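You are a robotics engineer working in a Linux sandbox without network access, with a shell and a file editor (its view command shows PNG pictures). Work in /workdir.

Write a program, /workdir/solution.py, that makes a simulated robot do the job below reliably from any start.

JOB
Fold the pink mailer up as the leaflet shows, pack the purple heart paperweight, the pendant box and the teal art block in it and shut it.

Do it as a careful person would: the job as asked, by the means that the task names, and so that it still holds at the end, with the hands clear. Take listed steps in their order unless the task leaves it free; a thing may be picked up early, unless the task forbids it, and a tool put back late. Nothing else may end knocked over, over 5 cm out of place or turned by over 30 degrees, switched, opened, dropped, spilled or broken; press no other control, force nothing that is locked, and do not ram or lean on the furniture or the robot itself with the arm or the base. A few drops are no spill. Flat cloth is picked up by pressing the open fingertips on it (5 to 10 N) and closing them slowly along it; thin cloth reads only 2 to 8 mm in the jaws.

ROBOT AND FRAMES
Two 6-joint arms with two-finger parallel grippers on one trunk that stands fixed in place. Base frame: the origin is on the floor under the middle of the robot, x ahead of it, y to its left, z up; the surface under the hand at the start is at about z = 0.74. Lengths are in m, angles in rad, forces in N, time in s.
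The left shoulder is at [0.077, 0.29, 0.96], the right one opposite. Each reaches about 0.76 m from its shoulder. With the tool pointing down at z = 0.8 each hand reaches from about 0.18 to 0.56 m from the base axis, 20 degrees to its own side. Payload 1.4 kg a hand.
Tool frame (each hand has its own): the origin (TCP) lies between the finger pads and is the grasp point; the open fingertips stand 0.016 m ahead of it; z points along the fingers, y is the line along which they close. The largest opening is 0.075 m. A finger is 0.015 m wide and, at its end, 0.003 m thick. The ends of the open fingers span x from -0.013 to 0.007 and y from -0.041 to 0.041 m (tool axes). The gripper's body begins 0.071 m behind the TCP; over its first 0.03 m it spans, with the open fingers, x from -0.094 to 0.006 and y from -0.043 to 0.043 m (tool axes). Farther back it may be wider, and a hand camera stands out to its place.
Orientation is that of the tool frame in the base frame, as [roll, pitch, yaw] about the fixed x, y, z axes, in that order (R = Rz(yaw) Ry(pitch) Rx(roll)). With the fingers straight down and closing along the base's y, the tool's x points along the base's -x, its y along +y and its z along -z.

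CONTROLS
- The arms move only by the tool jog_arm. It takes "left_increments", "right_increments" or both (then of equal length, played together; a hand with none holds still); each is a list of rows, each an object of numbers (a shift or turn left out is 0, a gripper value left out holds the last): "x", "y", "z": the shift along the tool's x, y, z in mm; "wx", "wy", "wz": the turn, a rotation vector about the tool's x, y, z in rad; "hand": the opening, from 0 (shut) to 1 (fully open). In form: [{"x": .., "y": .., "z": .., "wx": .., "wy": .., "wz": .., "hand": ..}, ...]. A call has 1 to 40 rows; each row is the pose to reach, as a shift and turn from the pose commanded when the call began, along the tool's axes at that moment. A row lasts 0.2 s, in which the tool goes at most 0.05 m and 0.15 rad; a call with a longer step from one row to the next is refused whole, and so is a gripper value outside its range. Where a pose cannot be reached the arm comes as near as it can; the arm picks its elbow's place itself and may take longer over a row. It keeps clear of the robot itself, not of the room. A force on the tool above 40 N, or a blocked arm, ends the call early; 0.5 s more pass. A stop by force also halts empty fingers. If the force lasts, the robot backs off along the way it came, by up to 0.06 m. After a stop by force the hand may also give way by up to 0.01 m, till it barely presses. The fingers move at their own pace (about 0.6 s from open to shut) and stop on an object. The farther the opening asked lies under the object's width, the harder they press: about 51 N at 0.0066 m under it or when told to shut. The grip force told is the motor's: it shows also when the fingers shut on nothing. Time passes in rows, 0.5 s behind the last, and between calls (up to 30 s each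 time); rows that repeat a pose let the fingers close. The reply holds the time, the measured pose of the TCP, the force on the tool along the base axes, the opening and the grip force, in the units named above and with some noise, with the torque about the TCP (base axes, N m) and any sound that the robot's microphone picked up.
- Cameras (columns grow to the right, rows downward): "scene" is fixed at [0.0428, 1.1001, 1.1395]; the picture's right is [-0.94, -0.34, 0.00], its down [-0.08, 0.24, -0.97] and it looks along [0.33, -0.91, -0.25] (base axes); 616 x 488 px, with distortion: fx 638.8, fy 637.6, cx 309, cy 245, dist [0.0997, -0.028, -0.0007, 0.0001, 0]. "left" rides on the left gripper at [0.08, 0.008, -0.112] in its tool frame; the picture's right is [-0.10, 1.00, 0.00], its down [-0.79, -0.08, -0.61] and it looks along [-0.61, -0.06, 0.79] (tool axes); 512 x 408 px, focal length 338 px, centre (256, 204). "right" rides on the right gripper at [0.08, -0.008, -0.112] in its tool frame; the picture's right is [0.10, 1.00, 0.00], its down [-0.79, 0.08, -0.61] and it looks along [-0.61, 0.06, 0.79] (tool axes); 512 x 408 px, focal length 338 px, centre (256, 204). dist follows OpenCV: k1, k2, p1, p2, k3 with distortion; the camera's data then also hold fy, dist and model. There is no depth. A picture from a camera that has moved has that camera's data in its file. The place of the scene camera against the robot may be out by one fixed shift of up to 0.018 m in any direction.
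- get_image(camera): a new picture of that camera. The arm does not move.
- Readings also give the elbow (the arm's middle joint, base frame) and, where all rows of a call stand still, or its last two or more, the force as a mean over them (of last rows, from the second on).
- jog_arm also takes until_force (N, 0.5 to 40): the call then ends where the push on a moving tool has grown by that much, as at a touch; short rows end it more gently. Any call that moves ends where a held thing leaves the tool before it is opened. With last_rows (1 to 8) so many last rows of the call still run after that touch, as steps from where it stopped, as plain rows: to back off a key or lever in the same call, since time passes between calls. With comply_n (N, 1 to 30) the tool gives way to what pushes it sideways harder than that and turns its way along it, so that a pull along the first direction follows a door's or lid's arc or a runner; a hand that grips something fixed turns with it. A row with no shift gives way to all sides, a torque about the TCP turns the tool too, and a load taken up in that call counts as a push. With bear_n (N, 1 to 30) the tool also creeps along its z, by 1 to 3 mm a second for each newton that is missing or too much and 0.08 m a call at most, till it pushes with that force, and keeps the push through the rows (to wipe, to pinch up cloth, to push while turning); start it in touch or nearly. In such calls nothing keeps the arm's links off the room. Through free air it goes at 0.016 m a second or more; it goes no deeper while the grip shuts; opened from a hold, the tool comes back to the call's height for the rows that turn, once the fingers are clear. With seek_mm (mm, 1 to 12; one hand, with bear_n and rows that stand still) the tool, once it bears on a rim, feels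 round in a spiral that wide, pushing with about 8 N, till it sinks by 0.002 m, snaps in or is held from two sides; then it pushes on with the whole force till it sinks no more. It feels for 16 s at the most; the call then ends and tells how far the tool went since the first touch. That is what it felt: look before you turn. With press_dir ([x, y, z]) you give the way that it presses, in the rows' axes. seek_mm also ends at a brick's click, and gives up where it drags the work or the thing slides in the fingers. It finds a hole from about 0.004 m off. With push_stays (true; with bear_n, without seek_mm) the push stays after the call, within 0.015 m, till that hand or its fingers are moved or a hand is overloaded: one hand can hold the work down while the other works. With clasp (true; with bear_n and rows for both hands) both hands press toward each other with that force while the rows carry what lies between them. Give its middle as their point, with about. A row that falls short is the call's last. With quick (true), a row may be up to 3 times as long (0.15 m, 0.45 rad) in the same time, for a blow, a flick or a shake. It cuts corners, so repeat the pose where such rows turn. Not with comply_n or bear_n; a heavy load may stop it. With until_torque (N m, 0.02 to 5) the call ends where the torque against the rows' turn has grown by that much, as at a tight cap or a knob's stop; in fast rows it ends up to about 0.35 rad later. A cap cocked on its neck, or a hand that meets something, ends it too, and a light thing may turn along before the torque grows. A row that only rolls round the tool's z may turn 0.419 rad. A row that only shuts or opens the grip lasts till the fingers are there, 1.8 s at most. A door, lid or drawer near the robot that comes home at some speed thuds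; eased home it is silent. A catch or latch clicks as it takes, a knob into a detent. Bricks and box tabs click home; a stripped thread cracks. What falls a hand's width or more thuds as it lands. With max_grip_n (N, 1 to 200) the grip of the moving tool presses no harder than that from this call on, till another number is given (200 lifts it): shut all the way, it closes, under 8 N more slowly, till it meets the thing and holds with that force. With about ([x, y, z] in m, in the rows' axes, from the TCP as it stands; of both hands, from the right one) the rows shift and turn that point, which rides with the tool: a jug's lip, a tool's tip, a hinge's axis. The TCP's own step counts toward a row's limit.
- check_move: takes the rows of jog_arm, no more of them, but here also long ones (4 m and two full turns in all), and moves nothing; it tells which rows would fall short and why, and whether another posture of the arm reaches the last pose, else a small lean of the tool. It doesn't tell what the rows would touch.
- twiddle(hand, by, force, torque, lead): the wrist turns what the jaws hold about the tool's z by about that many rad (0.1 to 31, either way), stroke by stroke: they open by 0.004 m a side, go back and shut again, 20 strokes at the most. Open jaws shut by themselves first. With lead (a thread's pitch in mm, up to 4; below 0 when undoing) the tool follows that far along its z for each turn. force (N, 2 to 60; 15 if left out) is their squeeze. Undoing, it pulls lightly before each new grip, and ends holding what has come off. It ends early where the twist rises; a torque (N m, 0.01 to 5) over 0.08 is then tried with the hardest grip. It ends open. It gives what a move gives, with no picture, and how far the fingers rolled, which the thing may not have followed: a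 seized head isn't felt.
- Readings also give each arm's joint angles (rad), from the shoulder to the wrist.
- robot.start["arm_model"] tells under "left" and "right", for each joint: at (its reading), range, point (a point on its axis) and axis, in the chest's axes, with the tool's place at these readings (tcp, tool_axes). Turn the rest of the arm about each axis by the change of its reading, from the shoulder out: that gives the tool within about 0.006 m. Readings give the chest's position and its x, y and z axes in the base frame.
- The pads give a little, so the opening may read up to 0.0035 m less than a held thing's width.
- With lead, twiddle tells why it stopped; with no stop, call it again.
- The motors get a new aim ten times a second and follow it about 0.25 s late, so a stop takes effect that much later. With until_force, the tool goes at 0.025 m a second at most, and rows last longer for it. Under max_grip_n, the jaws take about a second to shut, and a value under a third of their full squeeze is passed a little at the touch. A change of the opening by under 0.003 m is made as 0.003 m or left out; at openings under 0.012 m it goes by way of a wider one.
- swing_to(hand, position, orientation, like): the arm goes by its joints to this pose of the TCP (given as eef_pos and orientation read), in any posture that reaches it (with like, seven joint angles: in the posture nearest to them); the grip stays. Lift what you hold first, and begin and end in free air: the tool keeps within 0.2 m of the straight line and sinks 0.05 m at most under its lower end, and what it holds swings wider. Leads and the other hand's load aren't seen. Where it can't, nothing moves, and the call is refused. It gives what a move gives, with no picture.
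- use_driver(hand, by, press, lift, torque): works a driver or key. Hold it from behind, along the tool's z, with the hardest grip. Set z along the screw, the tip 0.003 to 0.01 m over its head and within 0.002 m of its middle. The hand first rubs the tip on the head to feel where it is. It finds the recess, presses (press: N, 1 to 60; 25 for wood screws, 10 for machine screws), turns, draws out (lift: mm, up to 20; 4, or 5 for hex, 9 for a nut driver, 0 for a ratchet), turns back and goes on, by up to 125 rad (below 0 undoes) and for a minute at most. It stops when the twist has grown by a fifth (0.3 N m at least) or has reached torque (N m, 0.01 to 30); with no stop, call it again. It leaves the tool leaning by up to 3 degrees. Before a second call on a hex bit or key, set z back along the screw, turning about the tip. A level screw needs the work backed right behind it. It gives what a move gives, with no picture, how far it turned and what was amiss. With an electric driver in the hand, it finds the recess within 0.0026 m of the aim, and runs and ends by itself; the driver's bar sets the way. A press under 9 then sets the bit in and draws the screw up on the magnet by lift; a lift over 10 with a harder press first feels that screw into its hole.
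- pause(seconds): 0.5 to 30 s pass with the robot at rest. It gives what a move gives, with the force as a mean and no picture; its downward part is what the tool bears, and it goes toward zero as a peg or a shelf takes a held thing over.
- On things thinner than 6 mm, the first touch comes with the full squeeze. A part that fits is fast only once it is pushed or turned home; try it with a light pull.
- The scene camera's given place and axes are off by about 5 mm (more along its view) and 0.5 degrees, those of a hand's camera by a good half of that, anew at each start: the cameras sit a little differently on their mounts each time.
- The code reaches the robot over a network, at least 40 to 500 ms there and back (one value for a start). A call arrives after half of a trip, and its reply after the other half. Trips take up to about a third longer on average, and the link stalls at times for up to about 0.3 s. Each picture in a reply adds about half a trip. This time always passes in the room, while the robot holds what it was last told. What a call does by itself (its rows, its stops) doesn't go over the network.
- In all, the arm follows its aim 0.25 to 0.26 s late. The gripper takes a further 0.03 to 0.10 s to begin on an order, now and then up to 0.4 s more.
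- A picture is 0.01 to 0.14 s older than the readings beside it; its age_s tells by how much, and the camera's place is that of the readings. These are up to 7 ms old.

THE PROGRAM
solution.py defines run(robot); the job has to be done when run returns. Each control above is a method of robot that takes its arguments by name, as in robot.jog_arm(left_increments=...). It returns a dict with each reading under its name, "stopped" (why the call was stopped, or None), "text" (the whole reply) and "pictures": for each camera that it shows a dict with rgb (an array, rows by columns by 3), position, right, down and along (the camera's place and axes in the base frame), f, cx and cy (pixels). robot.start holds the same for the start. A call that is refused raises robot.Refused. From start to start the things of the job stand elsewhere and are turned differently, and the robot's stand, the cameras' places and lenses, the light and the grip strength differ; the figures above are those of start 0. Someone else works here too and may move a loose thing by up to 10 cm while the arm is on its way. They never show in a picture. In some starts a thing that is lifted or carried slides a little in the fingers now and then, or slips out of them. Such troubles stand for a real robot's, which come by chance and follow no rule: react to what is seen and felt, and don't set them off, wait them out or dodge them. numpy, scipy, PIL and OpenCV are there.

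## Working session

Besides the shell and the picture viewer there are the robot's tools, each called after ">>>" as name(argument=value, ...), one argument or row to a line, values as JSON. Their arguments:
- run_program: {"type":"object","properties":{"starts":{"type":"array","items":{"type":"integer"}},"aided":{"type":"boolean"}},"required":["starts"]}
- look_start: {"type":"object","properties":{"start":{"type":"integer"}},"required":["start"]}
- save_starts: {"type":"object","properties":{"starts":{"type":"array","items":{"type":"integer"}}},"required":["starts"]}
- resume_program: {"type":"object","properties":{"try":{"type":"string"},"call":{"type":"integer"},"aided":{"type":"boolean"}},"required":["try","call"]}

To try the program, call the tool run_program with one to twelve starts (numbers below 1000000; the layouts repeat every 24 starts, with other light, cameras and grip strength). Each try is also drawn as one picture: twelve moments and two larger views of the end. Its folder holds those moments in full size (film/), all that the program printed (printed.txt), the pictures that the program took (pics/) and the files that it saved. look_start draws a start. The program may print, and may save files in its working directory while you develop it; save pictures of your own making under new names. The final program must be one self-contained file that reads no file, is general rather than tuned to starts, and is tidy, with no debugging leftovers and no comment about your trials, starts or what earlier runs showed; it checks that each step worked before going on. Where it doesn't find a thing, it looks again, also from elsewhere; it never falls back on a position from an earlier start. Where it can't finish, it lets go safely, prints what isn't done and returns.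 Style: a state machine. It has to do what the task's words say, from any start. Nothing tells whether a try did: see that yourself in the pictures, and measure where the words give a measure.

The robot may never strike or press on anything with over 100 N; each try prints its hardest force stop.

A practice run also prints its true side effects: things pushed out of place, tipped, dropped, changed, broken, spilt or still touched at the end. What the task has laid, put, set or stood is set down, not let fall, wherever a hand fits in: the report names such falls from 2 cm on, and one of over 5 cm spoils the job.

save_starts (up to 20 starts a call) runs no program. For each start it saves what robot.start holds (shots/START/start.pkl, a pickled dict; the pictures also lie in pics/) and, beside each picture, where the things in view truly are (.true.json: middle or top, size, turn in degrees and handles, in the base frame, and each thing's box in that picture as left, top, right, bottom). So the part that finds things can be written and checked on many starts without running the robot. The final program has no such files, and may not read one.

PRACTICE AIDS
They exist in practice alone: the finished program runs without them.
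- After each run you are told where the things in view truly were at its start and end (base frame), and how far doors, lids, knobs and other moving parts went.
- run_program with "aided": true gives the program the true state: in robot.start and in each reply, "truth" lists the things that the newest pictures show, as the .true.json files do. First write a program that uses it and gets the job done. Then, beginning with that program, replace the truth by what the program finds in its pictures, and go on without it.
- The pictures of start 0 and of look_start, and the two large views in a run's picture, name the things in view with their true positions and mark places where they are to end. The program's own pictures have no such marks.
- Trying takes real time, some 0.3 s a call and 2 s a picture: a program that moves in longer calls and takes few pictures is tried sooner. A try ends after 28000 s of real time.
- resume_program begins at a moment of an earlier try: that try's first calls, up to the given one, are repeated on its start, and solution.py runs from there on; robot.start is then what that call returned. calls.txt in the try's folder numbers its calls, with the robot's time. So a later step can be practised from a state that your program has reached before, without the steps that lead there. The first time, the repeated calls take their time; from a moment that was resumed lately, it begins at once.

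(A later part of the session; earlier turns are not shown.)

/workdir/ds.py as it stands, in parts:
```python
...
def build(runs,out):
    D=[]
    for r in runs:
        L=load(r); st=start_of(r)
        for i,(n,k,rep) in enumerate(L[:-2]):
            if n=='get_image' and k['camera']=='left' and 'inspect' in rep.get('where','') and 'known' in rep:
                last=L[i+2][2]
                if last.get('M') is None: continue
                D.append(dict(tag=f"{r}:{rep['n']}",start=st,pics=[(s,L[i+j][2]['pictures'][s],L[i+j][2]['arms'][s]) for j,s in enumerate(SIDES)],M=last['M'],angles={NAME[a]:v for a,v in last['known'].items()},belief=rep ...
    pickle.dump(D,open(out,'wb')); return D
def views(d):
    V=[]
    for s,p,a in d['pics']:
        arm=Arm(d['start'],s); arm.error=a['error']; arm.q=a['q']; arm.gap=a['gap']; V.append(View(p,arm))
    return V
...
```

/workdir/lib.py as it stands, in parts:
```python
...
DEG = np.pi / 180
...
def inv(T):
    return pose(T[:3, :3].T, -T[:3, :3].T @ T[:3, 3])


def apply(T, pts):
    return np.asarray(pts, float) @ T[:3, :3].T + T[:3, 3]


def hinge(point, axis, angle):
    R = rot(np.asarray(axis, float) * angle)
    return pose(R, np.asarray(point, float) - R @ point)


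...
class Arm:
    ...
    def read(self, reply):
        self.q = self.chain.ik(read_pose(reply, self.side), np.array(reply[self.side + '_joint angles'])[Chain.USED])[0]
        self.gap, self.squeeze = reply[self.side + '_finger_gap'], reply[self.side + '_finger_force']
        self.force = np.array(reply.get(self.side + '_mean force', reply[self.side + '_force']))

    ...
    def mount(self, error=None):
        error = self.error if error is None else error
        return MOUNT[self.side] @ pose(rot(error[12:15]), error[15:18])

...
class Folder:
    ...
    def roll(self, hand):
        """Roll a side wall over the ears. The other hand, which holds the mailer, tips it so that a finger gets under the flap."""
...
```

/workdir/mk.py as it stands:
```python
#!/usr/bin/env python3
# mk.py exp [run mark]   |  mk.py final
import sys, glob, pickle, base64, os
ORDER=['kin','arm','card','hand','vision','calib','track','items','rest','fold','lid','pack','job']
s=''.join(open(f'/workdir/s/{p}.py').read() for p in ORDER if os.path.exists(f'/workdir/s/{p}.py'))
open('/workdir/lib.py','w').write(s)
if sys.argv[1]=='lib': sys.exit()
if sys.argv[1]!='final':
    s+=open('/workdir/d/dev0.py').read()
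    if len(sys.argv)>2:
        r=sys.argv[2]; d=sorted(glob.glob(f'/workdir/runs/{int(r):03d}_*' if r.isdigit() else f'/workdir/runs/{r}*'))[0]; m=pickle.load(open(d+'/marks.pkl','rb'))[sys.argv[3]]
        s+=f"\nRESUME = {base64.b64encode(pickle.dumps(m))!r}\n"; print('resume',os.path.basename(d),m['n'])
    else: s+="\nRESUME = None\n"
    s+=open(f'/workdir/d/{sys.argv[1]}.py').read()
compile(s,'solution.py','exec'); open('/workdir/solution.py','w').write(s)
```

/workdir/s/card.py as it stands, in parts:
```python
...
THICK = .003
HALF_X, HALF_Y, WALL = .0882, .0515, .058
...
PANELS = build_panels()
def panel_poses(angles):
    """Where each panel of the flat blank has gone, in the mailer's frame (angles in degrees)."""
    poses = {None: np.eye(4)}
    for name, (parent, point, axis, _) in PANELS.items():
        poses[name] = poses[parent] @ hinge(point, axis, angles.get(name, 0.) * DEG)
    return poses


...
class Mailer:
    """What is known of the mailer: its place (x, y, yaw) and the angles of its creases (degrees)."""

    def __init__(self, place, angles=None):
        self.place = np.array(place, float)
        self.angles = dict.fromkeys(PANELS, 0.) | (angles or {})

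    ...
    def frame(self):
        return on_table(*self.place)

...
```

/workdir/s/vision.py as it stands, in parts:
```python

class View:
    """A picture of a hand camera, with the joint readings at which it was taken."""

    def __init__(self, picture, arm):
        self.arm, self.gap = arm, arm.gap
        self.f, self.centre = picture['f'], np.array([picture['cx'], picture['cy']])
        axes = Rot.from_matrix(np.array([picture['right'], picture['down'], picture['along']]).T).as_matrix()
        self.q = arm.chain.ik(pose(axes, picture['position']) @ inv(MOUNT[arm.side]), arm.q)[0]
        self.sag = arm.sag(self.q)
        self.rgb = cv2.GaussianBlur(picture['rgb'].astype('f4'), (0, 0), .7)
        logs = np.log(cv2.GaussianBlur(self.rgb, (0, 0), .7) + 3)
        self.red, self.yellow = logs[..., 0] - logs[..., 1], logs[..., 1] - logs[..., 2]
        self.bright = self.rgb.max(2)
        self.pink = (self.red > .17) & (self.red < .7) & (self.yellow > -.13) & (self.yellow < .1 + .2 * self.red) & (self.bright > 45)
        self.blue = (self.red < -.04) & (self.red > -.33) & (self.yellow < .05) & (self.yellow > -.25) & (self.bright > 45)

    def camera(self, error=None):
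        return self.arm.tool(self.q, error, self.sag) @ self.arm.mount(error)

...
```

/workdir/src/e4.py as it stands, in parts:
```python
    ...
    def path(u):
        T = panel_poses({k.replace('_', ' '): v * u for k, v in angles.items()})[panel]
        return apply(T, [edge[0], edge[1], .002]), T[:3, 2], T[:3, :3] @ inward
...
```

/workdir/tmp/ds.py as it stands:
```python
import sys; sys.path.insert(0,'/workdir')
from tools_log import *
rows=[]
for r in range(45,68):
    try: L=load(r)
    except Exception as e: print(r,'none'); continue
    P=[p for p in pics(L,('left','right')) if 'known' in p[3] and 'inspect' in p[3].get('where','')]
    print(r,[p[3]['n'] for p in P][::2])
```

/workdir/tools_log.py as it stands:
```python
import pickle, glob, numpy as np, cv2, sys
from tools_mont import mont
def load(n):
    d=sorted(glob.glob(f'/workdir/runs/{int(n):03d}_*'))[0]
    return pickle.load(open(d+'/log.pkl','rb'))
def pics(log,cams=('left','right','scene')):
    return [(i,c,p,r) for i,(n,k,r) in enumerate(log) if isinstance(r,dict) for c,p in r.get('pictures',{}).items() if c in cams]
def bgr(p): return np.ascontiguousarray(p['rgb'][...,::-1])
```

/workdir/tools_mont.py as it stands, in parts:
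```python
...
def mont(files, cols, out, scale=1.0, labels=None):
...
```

```bash
cd /workdir; sed -i 's/L=load(r); st=start_of(r)/L=load(r); st=start_of(r if r>67 else 65)/' ds.py; ./py ds.py | cut -c1-150 | awk 'NR%2==1 || NR>40'
```

```text
50:50 [ 3.92e-01 -5.00e-03 -8.50e+01  0.00e+00] [ 8.8 -2.5 -0.8] 
50:93 [ 4.22e-01  3.00e-03 -8.70e+01  0.00e+00] [ 6.8 -2.5 -0.8] 
53:50 [ 3.92e-01 -5.00e-03 -8.50e+01  0.00e+00] [ 8.8 -2.5 -0.8] 
53:96 [ 4.26e-01  6.00e-03 -9.00e+01  0.00e+00] [ 2.8 -5.5  2.2] 
53:161 [ 4.38e-01  1.10e-02 -9.80e+01  0.00e+00] [ 2.8 -4.5  3.2] 
53:227 [ 4.56e-01  1.30e-02 -1.07e+02  0.00e+00] [-1.2 -3.5  4.2] 
55:63 [ 4.21e-01  3.00e-03 -8.70e+01  0.00e+00] [ 4. -3. -3.] 
55:109 [ 4.24e-01 -1.70e-02 -8.90e+01  0.00e+00] [ 7.8 19.5 -0.8] front=82
55:135 [ 4.25e-01 -4.60e-02 -8.90e+01  0.00e+00] [ 6.8 -2.5 -0.8] front=82
56:63 [ 4.03e-01  3.00e-03 -8.90e+01  0.00e+00] [ 9. -3. -1.] 
56:111 [ 4.05e-01  5.00e-03 -9.00e+01  0.00e+00] [ 8.8 -3.5 -0.8] back earL=100 front=82
56:167 [ 3.51e-01  1.00e-03 -9.00e+01  2.20e+01] [29.8 -0.5 -0.8] back=22 front=82
57:114 [ 4.05e-01  5.00e-03 -9.00e+01  0.00e+00] [ 8.8 -2.5 -0.8] back earL=100 front=82
57:174 [ 3.71e-01  5.00e-02 -1.00e+02  2.70e+01] [ 22.8 -38.5   8.2] back earL=100 back=28 front=81
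58:114 [ 4.05e-01  5.00e-03 -9.00e+01  0.00e+00] [ 8.8 -2.5 -0.8] back earL=100 front=82
58:152 [ 4.57e-01  3.80e-02 -9.20e+01  1.70e+01] [-42.2 -30.5   6.2] back=23 front=82
59:156 [ 4.04e-01  7.00e-03 -8.90e+01  0.00e+00] [ 9.8 -4.5 -1.8] back=35 front=82
60:114 [ 4.05e-01  5.00e-03 -9.00e+01  0.00e+00] [ 8.8 -2.5 -0.8] back earL=100 front=82
60:189 [ 4.04e-01  7.00e-03 -9.00e+01  0.00e+00] [ 9.8 -2.5  0.2] back=48 front=82
61:165 [ 4.05e-01  7.00e-03 -8.90e+01  0.00e+00] [ 8.8 -2.5 -0.8] back=41 front=82
61:207 [ 4.03e-01  3.00e-03 -8.90e+01  0.00e+00] [ 8.8 -0.5 -0.8] back=36 front=83 back earR=82 front earR=94
61:228 [ 4.02e-01  4.00e-03 -8.90e+01  0.00e+00] [ 9.8 -3.5 -0.8] front earL=95 back=36 front=83 back earR=81 front earR=94
61:266 [ 3.99e-01  7.00e-03 -8.70e+01  0.00e+00] [11.8 -5.5 -2.8] front earL=95 back=87 topR=81 innerR=98
61:300 [ 3.66e-01  5.00e-03 -9.00e+01  0.00e+00] [41.8 -0.5  2.2] outerL=52 topL=49 innerL=66 topR=80 innerR=99
62:303 [ 3.66e-01  5.00e-03 -9.00e+01  0.00e+00] [ 8.8 -2.5 -0.8] outerL=52 topL=49 innerL=66 topR=80 innerR=99
62:382 [ 3.66e-01  7.00e-03 -8.90e+01  0.00e+00] [ 8.8 -4.5 -1.8] outerL=52 topL=22 innerL=84 topR=76 innerR=103
62:400 [ 3.32e-01 -2.90e-02 -8.90e+01  0.00e+00] [42.8 33.5 -0.8] outerL=6 topL=22 innerL=84 back earL=100 front earL=95 topR=79 innerR=100
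63:269 [ 3.99e-01  7.00e-03 -8.70e+01  0.00e+00] [ 8.8 -2.5 -0.8] front earL=95 back=87 topR=81 innerR=98
63:314 [ 4.02e-01  6.00e-03 -8.70e+01  0.00e+00] [ 5.8 -1.5 -0.8] topL=81 innerL=98 topR=80 innerR=99
64:269 [ 3.99e-01  7.00e-03 -8.70e+01  0.00e+00] [ 8.8 -2.5 -0.8] front earL=95 back=87 topR=81 innerR=98
64:300 [ 4.02e-01  7.00e-03 -8.70e+01  0.00e+00] [ 5.8 -2.5 -0.8] topL=84 innerL=95 topR=80 innerR=100
65:303 [ 4.02e-01  7.00e-03 -8.70e+01  0.00e+00] [ 8.8 -2.5 -0.8] topL=84 innerL=95 topR=80 innerR=100
65:332 [ 4.02e-01  4.00e-03 -8.80e+01  0.00e+00] [8.8 0.5 0.2] topL=84 innerL=95 topR=79 innerR=100 wingR=99
65:361 [ 4.0e-01  7.0e-03 -8.7e+01  0.0e+00] [10.8 -5.5 -1.8] topL=84 innerL=96 wingL=99 topR=79 innerR=100 wingR=99
65:378 [ 4.0e-01  8.0e-03 -8.7e+01  0.0e+00] [ 8.8 -3.5 -0.8] topL=84 innerL=96 wingL=99 lid=52 topR=79 innerR=100 wingR=99 tuck=20
65:393 [ 4.39e-01  8.00e-03 -1.03e+02  0.00e+00] [-30.2  -2.5  15.2] topL=84 innerL=96 wingL=99 lid=52 topR=79 innerR=100 wingR=98 tuck=19
65:408 [ 4.88e-01 -7.00e-03 -1.30e+02  0.00e+00] [-40.2  12.5  26.2] topL=83 innerL=96 wingL=99 lid=51 topR=79 innerR=100 wingR=98 tuck=19
66:364 [ 4.0e-01  7.0e-03 -8.7e+01  0.0e+00] [ 8.8 -2.5 -0.8] topL=84 innerL=96 wingL=99 topR=79 innerR=100 wingR=99
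66:387 [ 4.02e-01  9.00e-03 -8.80e+01  0.00e+00] [ 6.8 -4.5  0.2] topL=84 innerL=96 wingL=99 topR=79 innerR=100 wingR=99 tuck=65
66:406 [ 4.37e-01  1.50e-02 -1.03e+02  0.00e+00] [-26.2  -8.5  14.2] topL=84 innerL=96 wingL=99 lid=20 topR=79 innerR=100 wingR=98 tuck=67
66:425 [ 4.76e-01  1.10e-02 -1.19e+02  0.00e+00] [-30.2   1.5  15.2] topL=83 innerL=96 wingL=99 lid=22 topR=79 innerR=100 wingR=98 tuck=67
67:390 [ 4.02e-01  9.00e-03 -8.80e+01  0.00e+00] [ 8.8 -2.5 -0.8] topL=84 innerL=96 wingL=99 topR=79 innerR=100 wingR=99 tuck=65
67:409 [ 4.02e-01  1.10e-02 -8.80e+01  0.00e+00] [ 8.8 -4.5 -0.8] topL=83 innerL=96 wingL=99 topR=79 innerR=100 wingR=99
```

```bash
cd /workdir; cat > s/track.py <<'E'


SLABS = [np.vstack([np.c_[panel[3], np.full(len(panel[3]), z)] for z in (0, THICK)]) for panel in PANELS.values()]
CUT = len(PANELS) + 1


class Sketch:
    """A view, made ready for comparing it with drawings of the mailer."""

    def __init__(self, view, shrink):
        def small(image):
            return cv2.resize(image.astype('f4'), None, fx=1 / shrink, fy=1 / shrink, interpolation=cv2.INTER_AREA)

        self.to_camera = inv(view.camera())
        self.f, self.centre = view.f / shrink, (view.centre + .5) / shrink - .5
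        free = view.free()
        self.pink = small(view.pink & free)
        self.evidence = self.pink - small(view.foreign & free)
        self.shade = small(np.log(view.rgb[..., 0] + 5))
        self.shade -= (self.shade * self.pink).sum() / (self.pink.sum() + 1)
        steps = [np.abs(np.diff(self.shade, axis=axis)) for axis in (0, 1)]
        free = small(free) > .9
        self.edges = [(np.minimum(step / EDGE, 1) - BIAS) * seen for step, seen in zip(steps, (free[1:] & free[:-1], free[:, 1:] & free[:, :-1]))]
        rows, columns = self.pink.shape
        self.rays = (np.arange(columns) - self.centre[0]) / self.f, (np.arange(rows)[:, None] - self.centre[1]) / self.f
        self.shrink = shrink

    def draw(self, poses, labels):
        """Which panel shows in each pixel."""
        drawing, nearness = np.zeros(self.pink.shape, 'u1'), np.zeros(self.pink.shape, 'f4')
        for T, slab, label in zip(self.to_camera @ poses, SLABS, labels):
            points = apply(T, slab)
            near = 1 / np.maximum(points[:, 2], .02)
            pixels = points[:, :2] * near[:, None] * self.f + self.centre
            low, high = np.maximum(pixels.min(0), 0).astype(int), np.minimum(pixels.max(0) + 2, drawing.shape[::-1]).astype(int)
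            if (high <= low).any():
                continue
            box = np.s_[low[1]:high[1], low[0]:high[0]]
            corners = ((pixels - low) * 16).astype('i4')
            normal, distance = T[:3, 2], T[:3, 2] @ points[[0, -1]].mean(0)
            patch = np.zeros(drawing[box].shape, 'u1')
            cv2.fillConvexPoly(patch, cv2.convexHull(corners), CUT, shift=4)
            cv2.fillConvexPoly(patch, cv2.convexHull(np.split(corners, 2)[int(distance < 0)]), label, shift=4)
            plane = (normal[0] * self.rays[0][box[1]] + normal[1] * self.rays[1][box[0]] + normal[2]) / (distance + 1e-9)
            plane = np.clip(plane, near.min(), near.max())
            shown = (patch > 0) & (plane > nearness[box])
            drawing[box][shown], nearness[box][shown] = patch[shown], plane[shown]
        return drawing

    def match(self, poses, labels):
        """How well a drawing covers the pink, explains its shades and follows its edges (in full-size pixels)."""
        drawing = self.draw(poses, labels)
        inside = np.flatnonzero(drawing)
        faces, pink = drawing.ravel()[inside], self.pink.ravel()[inside]
        counts, sums = np.bincount(faces, pink), np.bincount(faces, pink * self.shade.ravel()[inside])
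        area = self.evidence.ravel()[inside][faces != CUT].sum() + SHADE * (sums ** 2 / (counts + 3)).sum()
        edges = self.edges[0][drawing[1:] != drawing[:-1]].sum() + self.edges[1][drawing[:, 1:] != drawing[:, :-1]].sum()
        return area * self.shrink ** 2 + LINE * edges * self.shrink


EDGE, BIAS, SHADE, LINE = .15, .35, 5., 3.


def match(sketches, mailer):
    poses, labels = mailer.poses(), {None: 1}
    for k, (name, panel) in enumerate(PANELS.items()):
        labels[name] = labels[panel[0]] if abs(mailer.angles[name]) < 10 else k + 1
    return sum(sketch.match(poses, list(labels.values())[1:]) for sketch in sketches)
E
python3 - <<'E'
s=open('/workdir/s/card.py').read()
s+='''
    def poses(self):
        """Poses of all panels in the base frame."""
        tipped = hinge([0, HALF_Y, 0], [-1, 0, 0], self.tipped * DEG)
        return self.frame @ tipped @ np.array(list(panel_poses(self.angles).values())[1:])
'''
s=s.replace('''    def __init__(self, place, angles=None):
        self.place = np.array(place, float)
''','''    def __init__(self, place, angles=None, tipped=0.):
        self.place, self.tipped = np.array(place, float), tipped
''')
open('/workdir/s/card.py','w').write(s)
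s=open('/workdir/s/vision.py').read()
s=s.replace('''    def camera(self, error=None):''','''        self.foreign = ~self.pink & (self.bright > 45) & ((self.red < .06) | (self.yellow > .25 + .2 * self.red))

    def free(self):
        """Where the camera sees past its own gripper."""
        mask = np.ones(self.bright.shape, 'u1')
        for part in [PALM] + [(FINGER + [0, self.gap / 2, 0]) * [1, sign, 1] for sign in (1, -1)]:
            cv2.fillConvexPoly(mask, cv2.convexHull(self.pixels(apply(inv(self.arm.mount()), part)).astype('i4')), 0)
        return cv2.erode(mask, np.ones((7, 7))) > 0

    def camera(self, error=None):''').replace("(self.bright > 45)\n\n        self.foreign","(self.bright > 45)\n        self.foreign")
s=s.replace('''

class View:''','''

FINGER = np.array([(5, 0, 16), (5, 3, 16), (6, 0, -60), (6, 38, -58), (-15, 0, 0), (-95, 0, -52), (-95, 24, -60)]) / 1000
PALM = np.array([(x, y, z) for x in (-94, 8) for y in (-75, 75) for z in (-58, -85)]) / 1000


class View:''',1)
open('/workdir/s/vision.py','w').write(s)
E
./py mk.py lib; cat > tmp/v1.py <<'E'
import sys,time; sys.path.insert(0,'/workdir')
from ds import *
D={d['tag']:d for d in pickle.load(open('/workdir/tmp/ds0.pkl','rb'))}
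def truth(d): return Mailer(np.array(d['M'][:3])*[1,1,DEG]+[.0088,-.0025,-.8*DEG],d['angles'],d['M'][3])
def overlay(v,m):
    sk=Sketch(v,1); dr=sk.draw(m.poses(),range(1,18)); im=np.clip(v.rgb[...,::-1],0,255).astype('u1').copy()
    e=(dr!=np.roll(dr,1,0))|(dr!=np.roll(dr,1,1)); im[e]=(0,255,0); f=v.free(); im[(f!=np.roll(f,1,0))|(f!=np.roll(f,1,1))]=(0,255,255); return im
if __name__=='__main__':
  ims=[]
  for t in sys.argv[1:]:
    d=D[t]; V=views(d); m=truth(d)
    for v in V:
        ims.append(overlay(v,m))
    v=V[0]; ims.append(np.dstack([v.foreign*255,v.free()*60,v.pink*255]).astype('u1'))
    S=[Sketch(v,2) for v in V]; t0=time.time()
    for _ in range(20): sc=match(S,m)
    print(sc,(time.time()-t0)/20)
  mont(ims,3,'/workdir/tmp/m1.png',1)
E
./py tmp/v1.py 61:228 65:361 57:174
```

```text
81388.35253423813 0.002747213840484619
46893.38158897161 0.002870488166809082
61175.624209975875 0.0027332425117492674
```

View /workdir/tmp/m1.png

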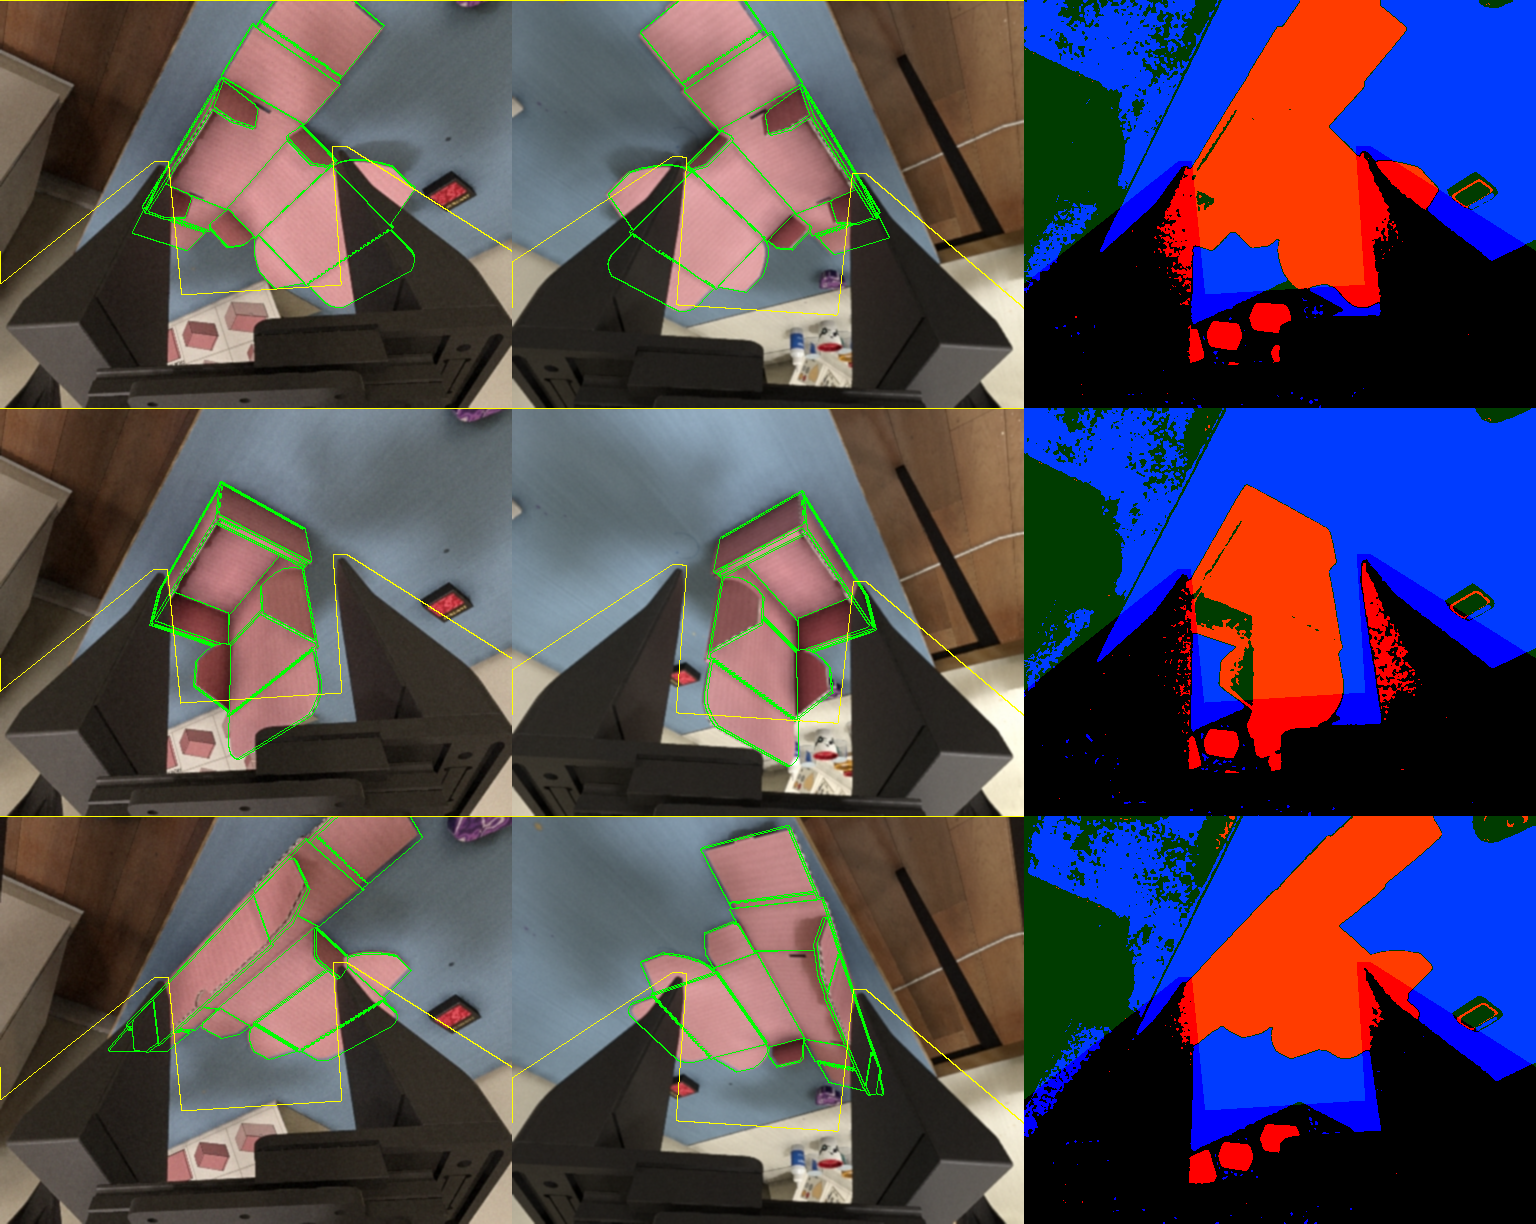

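```bash
cd /workdir; python3 - <<'E'
s=open('/workdir/s/vision.py').read()
s=s.replace("(6, 38, -58), (-15, 0, 0), (-95, 0, -52), (-95, 24, -60)","(6, 24, -58), (-15, 0, 0), (-95, 0, -52), (-95, 20, -60)").replace("for z in (-58, -85)","for z in (-66, -85)")
s=s.replace("(self.red < .7) &","(self.red < 1.1) &").replace("np.ones((7, 7))","np.ones((5, 5))")
open('/workdir/s/vision.py','w').write(s)
s=open('/workdir/s/track.py').read()
s+='''

CREASES = list(PANELS)[1:]


def as_mailer(state):
    return Mailer(state[:3] * [.001, .001, DEG], dict(zip(CREASES, state[4:])), max(state[3], 0))


def as_state(mailer):
    return np.r_[mailer.place / [.001, .001, DEG], mailer.tipped, [mailer.angles[name] for name in CREASES]]


def move(**parts):
    return np.array([parts.get(name.replace(' ', '_'), 0.) for name in ['x', 'y', 'yaw', 'tipped'] + CREASES])


SLIDES = [move(x=1), move(y=1), move(yaw=.5), move(x=.7, y=.7), move(x=.7, y=-.7), move(y=1, yaw=.5), move(y=1, yaw=-.5), move(tipped=.5, back=.5)]
BENDS = list(np.eye(len(SLIDES[0]))[4:] * 1.5) + [move(back=1, lid=-1.5), move(lid=1, tuck=-2.5)] + [
    move(**{'outer' + tag: a, 'top' + tag: b, 'inner' + tag: c}) for tag in 'LR' for a, b, c in ((1.5, -1.5, 0), (0, 3, -3))]


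def climb(score, state, moves, sizes):
    """Better the state along each of the moves in turn, in steps that grow smaller."""
    best = score(state)
    for size in sizes:
        for step in moves:
            for sign in (size, -size):
                start = best
                while (value := score(state + sign * step)) > best:
                    best, state = value, state + sign * step
                if best > start:
                    break
    return state


def scan(score, state):
    """Try each crease over all of its range."""
    for k, name in enumerate(CREASES, 4):
        tries = np.repeat([state], 15, 0)
        tries[1:, k] = np.linspace(0, 117, 14)
        state = max(tries, key=score)
    return state


def track(views, guesses):
    """The state of the mailer that explains the views best; a crease that they do not show stays as it was guessed."""
    coarse, fine = ([Sketch(view, shrink) for view in views] for shrink in (4, 2))

    def scorer(sketches, guess):
        return lambda state: match(sketches, as_mailer(state)) - PRIOR * np.minimum(np.abs(state - guess)[3:] / 25, 1).sum()

    results = []
    for guess in map(as_state, guesses):
        score, state = scorer(coarse, guess), guess
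        for sizes in ((24, 12, 6, 3), (6, 3)):
            state = scan(score, climb(score, state, SLIDES, sizes))
        score = scorer(fine, guess)
        state = climb(score, state, SLIDES + BENDS, (4, 2, 1, .5))
        results.append((score(state), state))
    return as_mailer(max(results, key=lambda result: result[0])[1])


PRIOR = 100
'''
open('/workdir/s/track.py','w').write(s)
E
./py mk.py lib; cat > tmp/v2.py <<'E'
import sys,time; sys.path.insert(0,'/workdir'); sys.path.insert(0,'/workdir/tmp')
from v1 import *
from multiprocessing import Pool
for a in sys.argv[1:]:
    if '=' in a: exec('lib.'+a)
cv2.setNumThreads(1)
def one(t):
    d=D[t]; V=views(d); m=truth(d); t0=time.time()
    got=track(V,[Mailer(*d['belief'])]); e=as_state(got)-as_state(m); S=[Sketch(v,2) for v in V]
    return f"{t:7s} {time.time()-t0:.1f}s {np.round(e[:4],1)} gain {match(S,got)-match(S,m):6.0f} "+' '.join(f'{n}:{m.angles[n]:.0f}>{got.angles[n]:.0f}' for n,x in zip(CREASES,e[4:]) if abs(x)>4)
T=[a for a in sys.argv[1:] if '=' not in a] or '50:50 53:227 55:109 55:135 56:111 56:167 57:174 58:152 59:156 60:162 60:189 61:186 61:207 61:228 61:266 61:300 62:382 62:400 63:314 64:300 65:332 65:361 65:378 65:393 65:408 66:387 66:406 67:409'.split()
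with Pool(2) as p:
    for s in p.imap(one,T): print(s)
E
./py tmp/v2.py
```

```text
50:50   2.4s [ 0.  -1.   0.5  1. ] gain   4204 front:0>10 innerR:-0>4 wingR:0>4 front earL:0>-7
53:227  2.4s [2.9 0.4 0.3 1. ] gain   5838 tuck:0>4 wingR:0>10 wingL:0>6
55:109  2.3s [ 3.2  2.2 -0.5  3. ] gain   8839 front:82>100 tuck:-0>75 wingR:0>5 front earL:-1>5 outerL:-0>20
55:135  2.3s [-2.  -0.   0.   7.5] gain   5140 back:0>7 front earR:-1>5 back earL:0>6
56:111  2.3s [ 0.  -1.5  0.   4.8] gain   7080 tuck:0>4 front earR:-1>5 wingR:0>6 front earL:-1>4
56:167  2.3s [ -1.4  -2.4   1.5 -22. ] gain    767 front:82>90 back:22>6 lid:-0>-10 tuck:0>5 back earR:1>10 front earL:-1>3 innerL:-0>5
57:174  2.3s [-1.7  1.3  0.  -1.5] gain   7007 front:81>114 back:28>23 tuck:-0>7 innerR:-0>4 wingR:-1>8 front earL:-1>-12 topL:1>8 innerL:-0>-10 wingL:0>6
58:152  2.3s [ 17.4   1.4   1.  -17. ] gain  -6607 front:82>106 back:23>10 lid:-0>-18 tuck:0>63 topR:1>-19 innerR:-0>24 outerL:0>-10 topL:1>26
59:156  2.4s [ 1.7 -1.5  0.5  0. ] gain   5311 front:82>90 back earR:0>10 wingR:0>9
60:162  2.4s [ 0.  -2.   0.3  4.8] gain   5543 lid:0>6 wingR:0>8 front earL:-1>5
60:189  2.4s [ 0.7 -0.7  0.   4. ] gain   5837 lid:-1>7 back earR:2>10 innerR:-0>7 wingR:-1>6
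61:186  2.4s [ 2.  -2.   0.8  0. ] gain   5498 front:82>90 tuck:-0>9 wingR:0>8 front earL:-1>4 wingL:0>7
61:207  2.4s [ 0. -1.  0.  5.] gain   3836 front earR:94>82 wingR:0>8
61:228  2.4s [ 1.4 -1.4  0.   2.8] gain   5440 front:83>88 front earR:94>90 front earL:95>83
61:266  2.5s [ 3.9 -2.1  0.8  1.5] gain   5574 front:88>99 front earR:89>94 topR:81>74 innerR:98>85 front earL:95>81
61:300  2.5s [ 3.4 -0.7  0.5  0. ] gain  10608 front:89>98 lid:-0>4 back earR:89>95 topR:80>62 innerR:99>105 front earL:89>51 back earL:90>112 topL:49>16 innerL:66>99
62:382  2.5s [4.2 1.2 0.5 0. ] gain   5820 lid:-1>4 topR:76>85 wingR:0>7 back earL:89>93 topL:22>46 innerL:84>62
62:400  2.6s [6.6 2.1 1.  0. ] gain   4429 front:90>77 front earR:89>98 topR:79>50 innerR:100>6 wingR:0>10 front earL:95>84 back earL:100>104 topL:22>38 innerL:84>20
63:314  2.5s [ 0.9 -2.1  0.5  1.5] gain   4165 front earR:89>103 back earR:89>100 topR:80>61 innerR:99>-8 innerL:98>90
64:300  2.5s [1. 1. 0. 1.] gain   3577 back earR:89>95 innerR:100>89 front earL:89>94 topL:84>53 innerL:95>80
65:332  2.5s [ 2.1 -0.9  1.   0.5] gain   3618 topR:79>60 topL:84>88 innerL:95>91
65:361  2.5s [ 2.9 -2.1  0.5  0. ] gain   4055 lid:-1>5 topR:79>75 front earL:89>96 back earL:90>94 innerL:96>-27
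65:378  2.5s [3.2 1.  0.5 0. ] gain    -94 front:91>108 back:91>108 lid:52>6 tuck:20>97 topR:79>58 innerR:100>46 wingR:99>116 topL:84>44 innerL:96>58
65:393  2.3s [ 2. -0.  1.  0.] gain   4644 topR:79>58 innerR:100>95 topL:84>25
65:408  2.3s [ 4.7 -0.9 -0.2  0. ] gain   5079 front earR:89>116 back earR:90>111 outerR:90>126 topR:79>87 front earL:89>98 back earL:90>84 outerL:90>77 innerL:96>82 wingL:99>103
66:387  2.4s [ 3.  -0.   0.8  0. ] gain   4574 tuck:65>45 front earR:89>97 back earR:90>94 topR:79>68 innerR:100>-2
66:406  2.4s [ 0.4 -0.   1.5  0.5] gain   3656 back:89>98 lid:20>6 tuck:67>73 topR:79>60 innerR:100>34 wingR:98>106 topL:84>66 innerL:96>111 wingL:99>47
67:409  2.3s [ 3. -0.  0.  0.] gain   3425 lid:92>108 tuck:88>69 innerR:100>55 topL:83>61
```

```bash
cd /workdir; python3 - <<'E'
s=open('/workdir/s/track.py').read()
s=s.replace("CUT = len(PANELS) + 1\n","")
s=s.replace("def draw(self, poses, labels):","def draw(self, poses):").replace("for T, slab, label in zip(self.to_camera @ poses, SLABS, labels):","for label, (T, slab) in enumerate(zip(self.to_camera @ poses, SLABS), 1):")
s=s.replace('''            cv2.fillConvexPoly(patch, cv2.convexHull(corners), CUT, shift=4)
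            cv2.fillConvexPoly(patch, cv2.convexHull(np.split(corners, 2)[int(distance < 0)]), label, shift=4)
''','''            cv2.fillConvexPoly(patch, cv2.convexHull(corners), 1, shift=4)
''')
s=s.replace("            corners = ((pixels - low) * 16).astype('i4')\n","            aside = pixels - pixels.mean(0)\n            corners = ((pixels - low - ERODE * aside / (np.hypot(*aside.T)[:, None] + .1)) * 16).astype('i4')\n")
s=s.replace("self.draw(poses, labels)","self.draw(poses)").replace("[inside][faces != CUT].sum()","[inside].sum()")
s=s.replace("        edges = self.edges[0]","        drawing = cv2.LUT(drawing, labels)\n        edges = self.edges[0]")
s=s.replace('''    poses, labels = mailer.poses(), {None: 1}
    for k, (name, panel) in enumerate(PANELS.items()):
        labels[name] = labels[panel[0]] if abs(mailer.angles[name]) < 10 else k + 1
    return sum(sketch.match(poses, list(labels.values())[1:]) for sketch in sketches)''','''    poses, labels = mailer.poses(), np.arange(256, dtype='u1')
    for k, name in enumerate(CREASES, 2):
        if abs(mailer.angles[name]) < MERGE:
            labels[k] = labels[list(PANELS).index(PANELS[name][0]) + 1]
    return sum(sketch.match(poses, labels) for sketch in sketches)''')
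s=s.replace("EDGE, BIAS, SHADE, LINE = .15, .35, 5., 3.","EDGE, BIAS, SHADE, LINE, ERODE, MERGE = .15, .35, 3., 1.5, .5, 20")
open('/workdir/s/track.py','w').write(s)
E
sed -i 's/sk.draw(m.poses(),range(1,18))/sk.draw(m.poses())/' tmp/v1.py
./py mk.py lib; cat > tmp/v3.py <<'E'
import sys,time; sys.path.insert(0,'/workdir'); sys.path.insert(0,'/workdir/tmp')
from v1 import *
from multiprocessing import Pool
cv2.setNumThreads(1)
T='50:50 55:135 56:111 59:156 60:189 61:207 61:228 61:266 61:300 64:300 65:361 65:378 66:387 67:409'.split()
VV={t:views(D[t]) for t in T}
def one(a):
    t,par=a; exec(par,lib.__dict__)
    V=VV[t]; m=truth(D[t]); S=[Sketch(v,SH if 'SH' in globals() else lib.SH) for v in V]; g=as_state(m)
    sc=lambda s: match(S,as_mailer(s))-lib.PRIOR*np.minimum(np.abs(s-g)[3:]/25,1).sum()
    s=climb(sc,g,SLIDES+BENDS,(2,1,.5)); s=scan(sc,s); s=climb(sc,s,SLIDES+BENDS,(2,1,.5)); s[3]=max(s[3],0)
    return s-g
base='EDGE, BIAS, SHADE, LINE, ERODE, MERGE, PRIOR, SH= .15, .35, 3., 1.5, .5, 20, 100, 2;'
with Pool(2) as p:
  for par in sys.argv[1:]:
    E=np.array(p.map(one,[(t,base+par) for t in T]))
    print(par,'place',np.round(E[:,:4].mean(0),1),np.round(E[:,:4].std(0),1),'|',' '.join(f'{n.replace("front ear","fe").replace("back ear","be")}:{x:.0f}' for n,x in zip(CREASES,np.sqrt((E[:,4:]**2).mean(0)))))
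E
./py tmp/v3.py pass LINE=0 'SHADE=0;LINE=0' SHADE=0 ERODE=1 'SHADE=0;LINE=5' 'SH=1;EDGE=.1'
```

```text
pass place [ 2.7 -0.7  0.6  1.1] [0.8 1.  0.5 0.9] | front:1 back:2 lid:1 tuck:1 feR:1 beR:1 outerR:2 topR:2 innerR:1 wingR:3 feL:1 beL:1 outerL:2 topL:1 innerL:1 wingL:2
LINE=0 place [ 2.6 -0.4  0.4  0.9] [1.1 0.9 0.5 0.8] | front:1 back:2 lid:1 tuck:1 feR:0 beR:0 outerR:2 topR:1 innerR:1 wingR:2 feL:1 beL:0 outerL:1 topL:1 innerL:1 wingL:1
SHADE=0;LINE=0 place [ 2.6 -0.4  0.4  0.9] [1.1 0.9 0.5 0.8] | front:0 back:2 lid:1 tuck:1 feR:0 beR:0 outerR:2 topR:2 innerR:1 wingR:2 feL:1 beL:0 outerL:1 topL:1 innerL:1 wingL:1
SHADE=0 place [ 2.7 -0.7  0.6  1.1] [0.8 1.1 0.5 0.8] | front:1 back:2 lid:2 tuck:1 feR:1 beR:1 outerR:2 topR:2 innerR:1 wingR:3 feL:1 beL:1 outerL:2 topL:1 innerL:1 wingL:2
ERODE=1 place [ 2.6 -0.5  0.4  0.7] [0.7 0.9 0.4 0.7] | front:1 back:1 lid:2 tuck:2 feR:0 beR:1 outerR:2 topR:1 innerR:1 wingR:2 feL:0 beL:1 outerL:1 topL:1 innerL:1 wingL:1
SHADE=0;LINE=5 place [ 3.  -0.7  0.5  1.1] [0.9 1.  0.5 1. ] | front:2 back:2 lid:2 tuck:1 feR:2 beR:2 outerR:3 topR:3 innerR:2 wingR:3 feL:2 beL:2 outerL:2 topL:2 innerL:2 wingL:2
SH=1;EDGE=.1 place [ 2.5 -0.2  0.5  1.2] [0.7 1.2 0.5 0.5] | front:0 back:2 lid:1 tuck:1 feR:1 beR:1 outerR:2 topR:1 innerR:1 wingR:2 feL:1 beL:1 outerL:1 topL:1 innerL:0 wingL:2
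```

```bash
cd /workdir; sed -i 's/+\[.0088,-.0025,-.8\*DEG\]/+[.0114,-.003,-.35*DEG]/' tmp/v1.py; sed -i 's/1.5, .5, 20$/1.5, .8, 20/' s/track.py; ./py mk.py lib; ./py tmp/v2.py
```

```text
50:50   2.7s [-2.1  0.5 -0.4  0.2] gain    877 outerR:-0>9 topR:1>-11 wingR:0>5
53:227  2.8s [ 0.8  0.3 -0.2  0. ] gain    647 
55:109  3.0s [ 5.  -4.5 -3.4  2. ] gain   4089 lid:-0>8 tuck:-0>101 back earR:0>21 outerR:-0>6 wingR:0>28 outerL:-0>12 topL:1>-4
55:135  3.0s [ 0.9  1.5 -0.2  0.2] gain    135 front:82>76
56:111  2.8s [-1.3 -1.6 -0.2  3. ] gain    868 back:0>6
56:167  2.9s [ 0.4 -0.8  0.6 -4.2] gain   3300 back:22>15 back earL:88>79
57:174  2.7s [ 0.1  2.3 -0.9 -3.2] gain   3870 back:28>22 tuck:-0>6 topR:1>7 wingR:-1>3 outerL:1>-5
58:152  2.6s [ 14.    1.1   0.6 -17. ] gain  -4960 front:82>77 back:23>-4 lid:-0>14 tuck:0>-11 innerR:-0>9 back earL:90>84 topL:1>10
59:156  2.7s [-0.2 -0.5  0.1  0. ] gain    418 
60:162  2.9s [-0.5 -0.1 -0.2  0.2] gain    725 
60:189  3.0s [ 0.5  0.6 -0.9  0. ] gain      2 lid:-1>-6 innerR:-0>6 front earL:-1>-6
61:186  3.1s [-0.4  0.2 -0.4  0. ] gain    606 front:82>88 tuck:-0>-5
61:207  2.9s [-1.3 -0.3 -0.4  2. ] gain    799 front:83>89 back:36>40 front earR:94>-1 topR:1>8
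61:228  2.9s [ 0.7 -1.2 -0.4  0. ] gain    486 front earL:95>-3
61:266  2.8s [0.4 0.5 0.6 1.2] gain    435 front:88>83 front earR:89>94 back earR:90>82 topR:81>90 innerR:98>90
61:300  2.7s [-1.4  1.7  0.1  3.5] gain    661 front:89>102 front earL:89>94 topL:49>26 innerL:66>90
62:382  2.6s [-2.2 -0.2  0.1  3.8] gain    268 lid:-1>4 topL:22>50 innerL:84>56
62:400  2.7s [0.2 1.2 0.1 0. ] gain    680 front earL:95>0 back earL:100>91
63:314  2.5s [-6.4 -1.3  0.1  9.2] gain   -195 back:89>96 outerR:90>95 topR:80>91 front earL:90>95 topL:81>102 innerL:98>90
64:300  2.6s [-3.9 -0.2 -0.4  5.5] gain    163 front:89>97 front earL:89>95 topL:84>90 innerL:95>90
65:332  2.7s [-2.6 -0.   0.6  3. ] gain    751 
65:361  2.9s [-0.1  0.5  0.1  2. ] gain    532 
65:378  2.8s [-29.6   5.2  -0.7  33. ] gain  -3074 front:91>140 back:91>3 lid:52>-17 tuck:20>-12 front earR:89>69 back earR:90>104 topR:79>-7 wingR:99>32 back earL:90>81
65:393  2.7s [-0.8  1.5  0.1  0. ] gain    335 front:91>103
65:408  2.8s [0.7 0.7 0.1 1.2] gain    388 front:90>96
66:387  2.9s [-4.6 -1.5  0.1  8. ] gain   -990 lid:-1>8 tuck:65>43 outerR:90>96 topL:84>97 wingL:99>62
66:406  2.6s [-6.   0.6  0.6  6.2] gain   -397 front:90>97 back:89>95 outerR:90>96 wingR:98>104 outerL:90>98 topL:84>96 wingL:99>53
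67:409  2.6s [-0.3  0.8  0.3  1.2] gain    181 lid:92>126 tuck:88>64 topR:79>29 outerL:90>97 topL:83>8
```

```bash
cd /workdir; cat > tmp/v4.py <<'E'
import sys,time; sys.path.insert(0,'/workdir'); sys.path.insert(0,'/workdir/tmp')
from v1 import *
np.set_printoptions(precision=0,suppress=True,linewidth=220)
for t,n in [('61:228','front earL'),('61:207','front earR'),('61:186','back earR'),('56:111','back earL'),('61:186','front earL'),('56:111','front'),('65:361','wingL'),('66:387','tuck'),('64:300','topL')]:
    V=views(D[t]); m=truth(D[t]); print(t,n,m.angles[n])
    for sh in (4,2):
      S=[Sketch(v,sh) for v in V]
      for par in ('SHADE,LINE=0,0','SHADE,LINE=3,0','SHADE,LINE=0,1.5'):
        exec(par,lib.__dict__); r=np.array([match(S,Mailer(m.place,m.angles|{n:a})) for a in range(-10,131,10)])
        if par.endswith('0,0'): r0=r
        else: r=r-r0
        if sh==2 or n=='front earL': print('  ',sh,par[11:],r-r[1])
E
./py tmp/v4.py
```

```text
61:228 front earL 94.8
   4 0,0 [-206.    0.  -25.  -43.  -43.  -43.  -43.  -43.  -43.  -43.  -43.  -43.  -43.  -43.  -43.]
   4 3,0 [0. 0. 1. 2. 2. 2. 2. 2. 2. 2. 2. 2. 2. 2. 2.]
   4 0,1.5 [-30.   0.   1.   3.   3.   3.   3.   3.   3.   3.   3.   3.   3.   3.   3.]
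   2 0,0 [-162.    0.   -3.   -3.   -3.   -3.   -3.   -3.   -3.   -3.   -3.   -3.   -3.   -3.   -3.]
   2 3,0 [-0.  0.  0.  0.  0.  0.  0.  0.  0.  0.  0.  0.  0.  0.  0.]
   2 0,1.5 [-49.   0.   3.   3.   3.   3.   3.   3.   3.   3.   3.   3.   3.   3.   3.]
61:207 front earR 94.3
   2 0,0 [-130.    0.    0.    0.    0.    0.    0.    0.    0.    0.    0.    0.    0.    0.    0.]
   2 3,0 [-0.  0.  0.  0.  0.  0.  0.  0.  0.  0.  0.  0.  0.  0.  0.]
   2 0,1.5 [-30.   0.   0.   0.   0.   0.   0.   0.   0.   0.   0.   0.   0.   0.   0.]
61:186 back earR 81.5
   2 0,0 [-237.    0.  222.  487.  699.  967. 1251. 1582. 1724. 1680. 1565. 1450. 1273. 1050.  874.]
   2 3,0 [ 3.  0. -1. -3. -3. -3. -3. -3. -3. -2.  0.  2.  5. 11. 18.]
   2 0,1.5 [ 74.   0. -21. -23. -55. -70. -43. -29.  35.  74.  34.  20.  12. -11. -16.]
56:111 back earL 100.0
   2 0,0 [  47.    0.    9.  104.  294.  512.  828. 1131. 1273. 1371. 1515. 1630. 1573. 1451. 1310.]
   2 3,0 [ 1.  0. -0. -1. -1. -1. -2. -2. -2. -3. -3. -3. -2.  1.  7.]
   2 0,1.5 [-61.   0.  22.   0. -17. -14. -11.  -2.  -8.  -2.   4.  36.   1.  10.  29.]
61:186 front earL -1.1
   4 0,0 [-141.    0.    0.    0.    0.    0.    0.    0.    0.    0.    0.    0.    0.    0.    0.]
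   4 3,0 [-2.  0.  0.  0.  0.  0.  0.  0.  0.  0.  0.  0.  0.  0.  0.]
   4 0,1.5 [-42.   0.   0.   0.   0.   0.   0.   0.   0.   0.   0.   0.   0.   0.   0.]
   2 0,0 [-110.    0.   -4.   -4.   -4.   -4.   -4.   -4.   -4.   -4.   -4.   -4.   -4.   -4.   -4.]
   2 3,0 [-1.  0.  0.  0.  0.  0.  0.  0.  0.  0.  0.  0.  0.  0.  0.]
   2 0,1.5 [-22.   0.   3.   3.   3.   3.   3.   3.   3.   3.   3.   3.   3.   3.   3.]
56:111 front 82.3
   2 0,0 [  -31.     0.   427.  1622.  3606.  6332.  9566. 12932. 15990. 18016. 18052. 18035. 18039. 18038. 18043.]
   2 3,0 [ 0.  0. -0. -1. -1. -1. -1. -1. -1.  1.  2.  3.  3.  4.  4.]
   2 0,1.5 [ -34.    0. -140. -249. -315. -315. -292. -256. -207.  119.  159.  168.  171.  179.  192.]
65:361 wingL 99.2
   2 0,0 [-143.    0.  127.  518. 1159. 1760. 2161. 2243. 2318. 2412. 2514. 2597. 2458. 2169. 1857.]
   2 3,0 [ 3.  0. -2. -3. -4. -4. -4. -4. -4. -4. -4. -4. -4. -3. -0.]
   2 0,1.5 [ 20.   0. -21. -36. -34. -20.  58.  69.  73.  94. 100. 136. 117.  80.  86.]
66:387 tuck 64.7
   2 0,0 [-847.    0.  940. 2132. 3533. 4865. 5770. 6277. 5716. 5332. 5236. 5338. 5481. 5527. 5517.]
   2 3,0 [ 0.  0.  0.  0.  0.  0. -0. -1. -1. -0.  0.  1.  1.  2.  2.]
   2 0,1.5 [ -1.   0.  -8. -19.  16.  18. 259. 270. 211. 204. 181. 183. 189. 221. 220.]
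64:300 topL 84.0
   2 0,0 [    0.     0.    47.    70.    99.   133.   161.   155.   151.   151.   151.  -375.  -994. -1676. -2215.]
   2 3,0 [ 0.  0.  0.  0.  0.  0.  0.  0.  0.  0.  0.  0. -0. -0. -0.]
   2 0,1.5 [  0.   0.  17.  23.  50.  71.  86.  86.  84.  84.  84.  96.  15.   1. -17.]
```

```bash
cd /workdir; sed -i 's/cv2.convexHull(corners), 1, shift=4/cv2.convexHull(corners), label, shift=4/' s/track.py; ./py mk.py lib; ./py tmp/v4.py | grep -v ' 4 \|0,0'; ./py tmp/v3.py ERODE=.8 'ERODE=.8;LINE=0' 'ERODE=.8;SHADE=1.5' 'ERODE=.8;LINE=4' 'ERODE=.8;SHADE=0;LINE=4'
```

```text
61:228 front earL 94.8
   2 3,0 [ 18.   0.   8.  34.  67. 100. 170. 300. 439. 527. 557. 528. 457. 391. 332.]
   2 0,1.5 [-39.   0. -55. -59. -49. -47. -38. -22. -19.  20.  21.   1. -45. -57. -58.]
61:207 front earR 94.3
   2 3,0 [ 26.   0.  12.  40.  73. 124. 226. 405. 595. 783. 921. 764. 583. 437. 331.]
   2 0,1.5 [  9.   0. -24. -13. -11. -14. -12.  -2.  -1.  51. 147.  64.  26.  15.   2.]
61:186 back earR 81.5
   2 3,0 [-151.    0.   56.   68.   64.   71.  121.  104.  446.  720.  551.  378.  235.   61.  -60.]
   2 0,1.5 [ 75.   0. -22.  79.  45.  24.  28.  42.  39. 112.  31.  33.  26.   6.  -6.]
56:111 back earL 100.0
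   2 3,0 [ -9.   0.   2.   9.  18.  31.  30.  43. 231. 371. 514. 621. 575. 465. 244.]
   2 0,1.5 [-61.   0.  22.  33.  16.  15.  19.  27.  31.  20.  24. 117.  47.  36.  47.]
61:186 front earL -1.1
   2 3,0 [-113.    0.  302.  166.   83.   34.   -4.    0.   -8.  -31.  -60.  -73.  -63.  -55.  -37.]
   2 0,1.5 [-49.   0. -11.   3. -21. -35. -41. -79. -81. -76. -64. -88. -74. -70. -57.]
56:111 front 82.3
   2 3,0 [ -10.    0.    8.   13.   16.   31.   37.   41.   49.  532. 2081. 1882. 1408. 1088.  859.]
   2 0,1.5 [ -34.    0. -140.  -39.  -83.  -92.  -67.  -34.   12.  442.  265.  132.   75.  101.   86.]
65:361 wingL 99.2
   2 3,0 [-32.   0.   0.  18.  14.  10.  40.  57.  70.  86. 108. 105. 129. 141. 123.]
   2 0,1.5 [ 21.   0. -16.  83.  68.  81. 129. 132. 129. 144. 173. 242. 161. 117. 121.]
66:387 tuck 64.7
   2 3,0 [   -2.     0.     2.     4.     9.    -5.   237.  1082.    54.  -681. -1010. -1252. -1366. -1433. -1378.]
   2 0,1.5 [ -1.   0.  -8.  -9.  23.  24. 200. 382. 144.  98.  51.  15.  57. 140.  76.]
64:300 topL 84.0
   2 3,0 [145.   0.  74. 146. 160. 182. 203. 295. 274. 243. 130.  46.  82.  77.  75.]
   2 0,1.5 [ -4.   0. 108. 213. 259. 297. 269. 316. 386. 399. 403. 218.  71.  33.   8.]
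ERODE=.8 place [ 0.1 -0.1  0.   0.7] [0.8 1.1 0.1 0.8] | front:3 back:1 lid:2 tuck:2 feR:4 beR:1 outerR:1 topR:1 innerR:2 wingR:2 feL:3 beL:5 outerL:1 topL:1 innerL:1 wingL:3
ERODE=.8;LINE=0 place [-0.   0.2 -0.1  0.6] [0.9 1.1 0.3 0.5] | front:6 back:1 lid:2 tuck:1 feR:1 beR:1 outerR:2 topR:3 innerR:4 wingR:2 feL:2 beL:5 outerL:1 topL:2 innerL:2 wingL:3
ERODE=.8;SHADE=1.5 place [0.3 0.1 0.  0.4] [0.9 1.1 0.2 0.5] | front:3 back:1 lid:1 tuck:2 feR:1 beR:1 outerR:1 topR:2 innerR:1 wingR:2 feL:3 beL:5 outerL:1 topL:2 innerL:1 wingL:3
ERODE=.8;LINE=4 place [ 0.2 -0.1  0.1  0.5] [0.4 1.1 0.2 0.5] | front:3 back:1 lid:1 tuck:2 feR:4 beR:1 outerR:1 topR:2 innerR:1 wingR:2 feL:3 beL:5 outerL:1 topL:2 innerL:3 wingL:4
ERODE=.8;SHADE=0;LINE=4 place [0.2 0.1 0.1 0.3] [0.5 1.3 0.2 0.4] | front:2 back:1 lid:1 tuck:3 feR:1 beR:1 outerR:1 topR:2 innerR:2 wingR:2 feL:1 beL:2 outerL:1 topL:2 innerL:2 wingL:2
```

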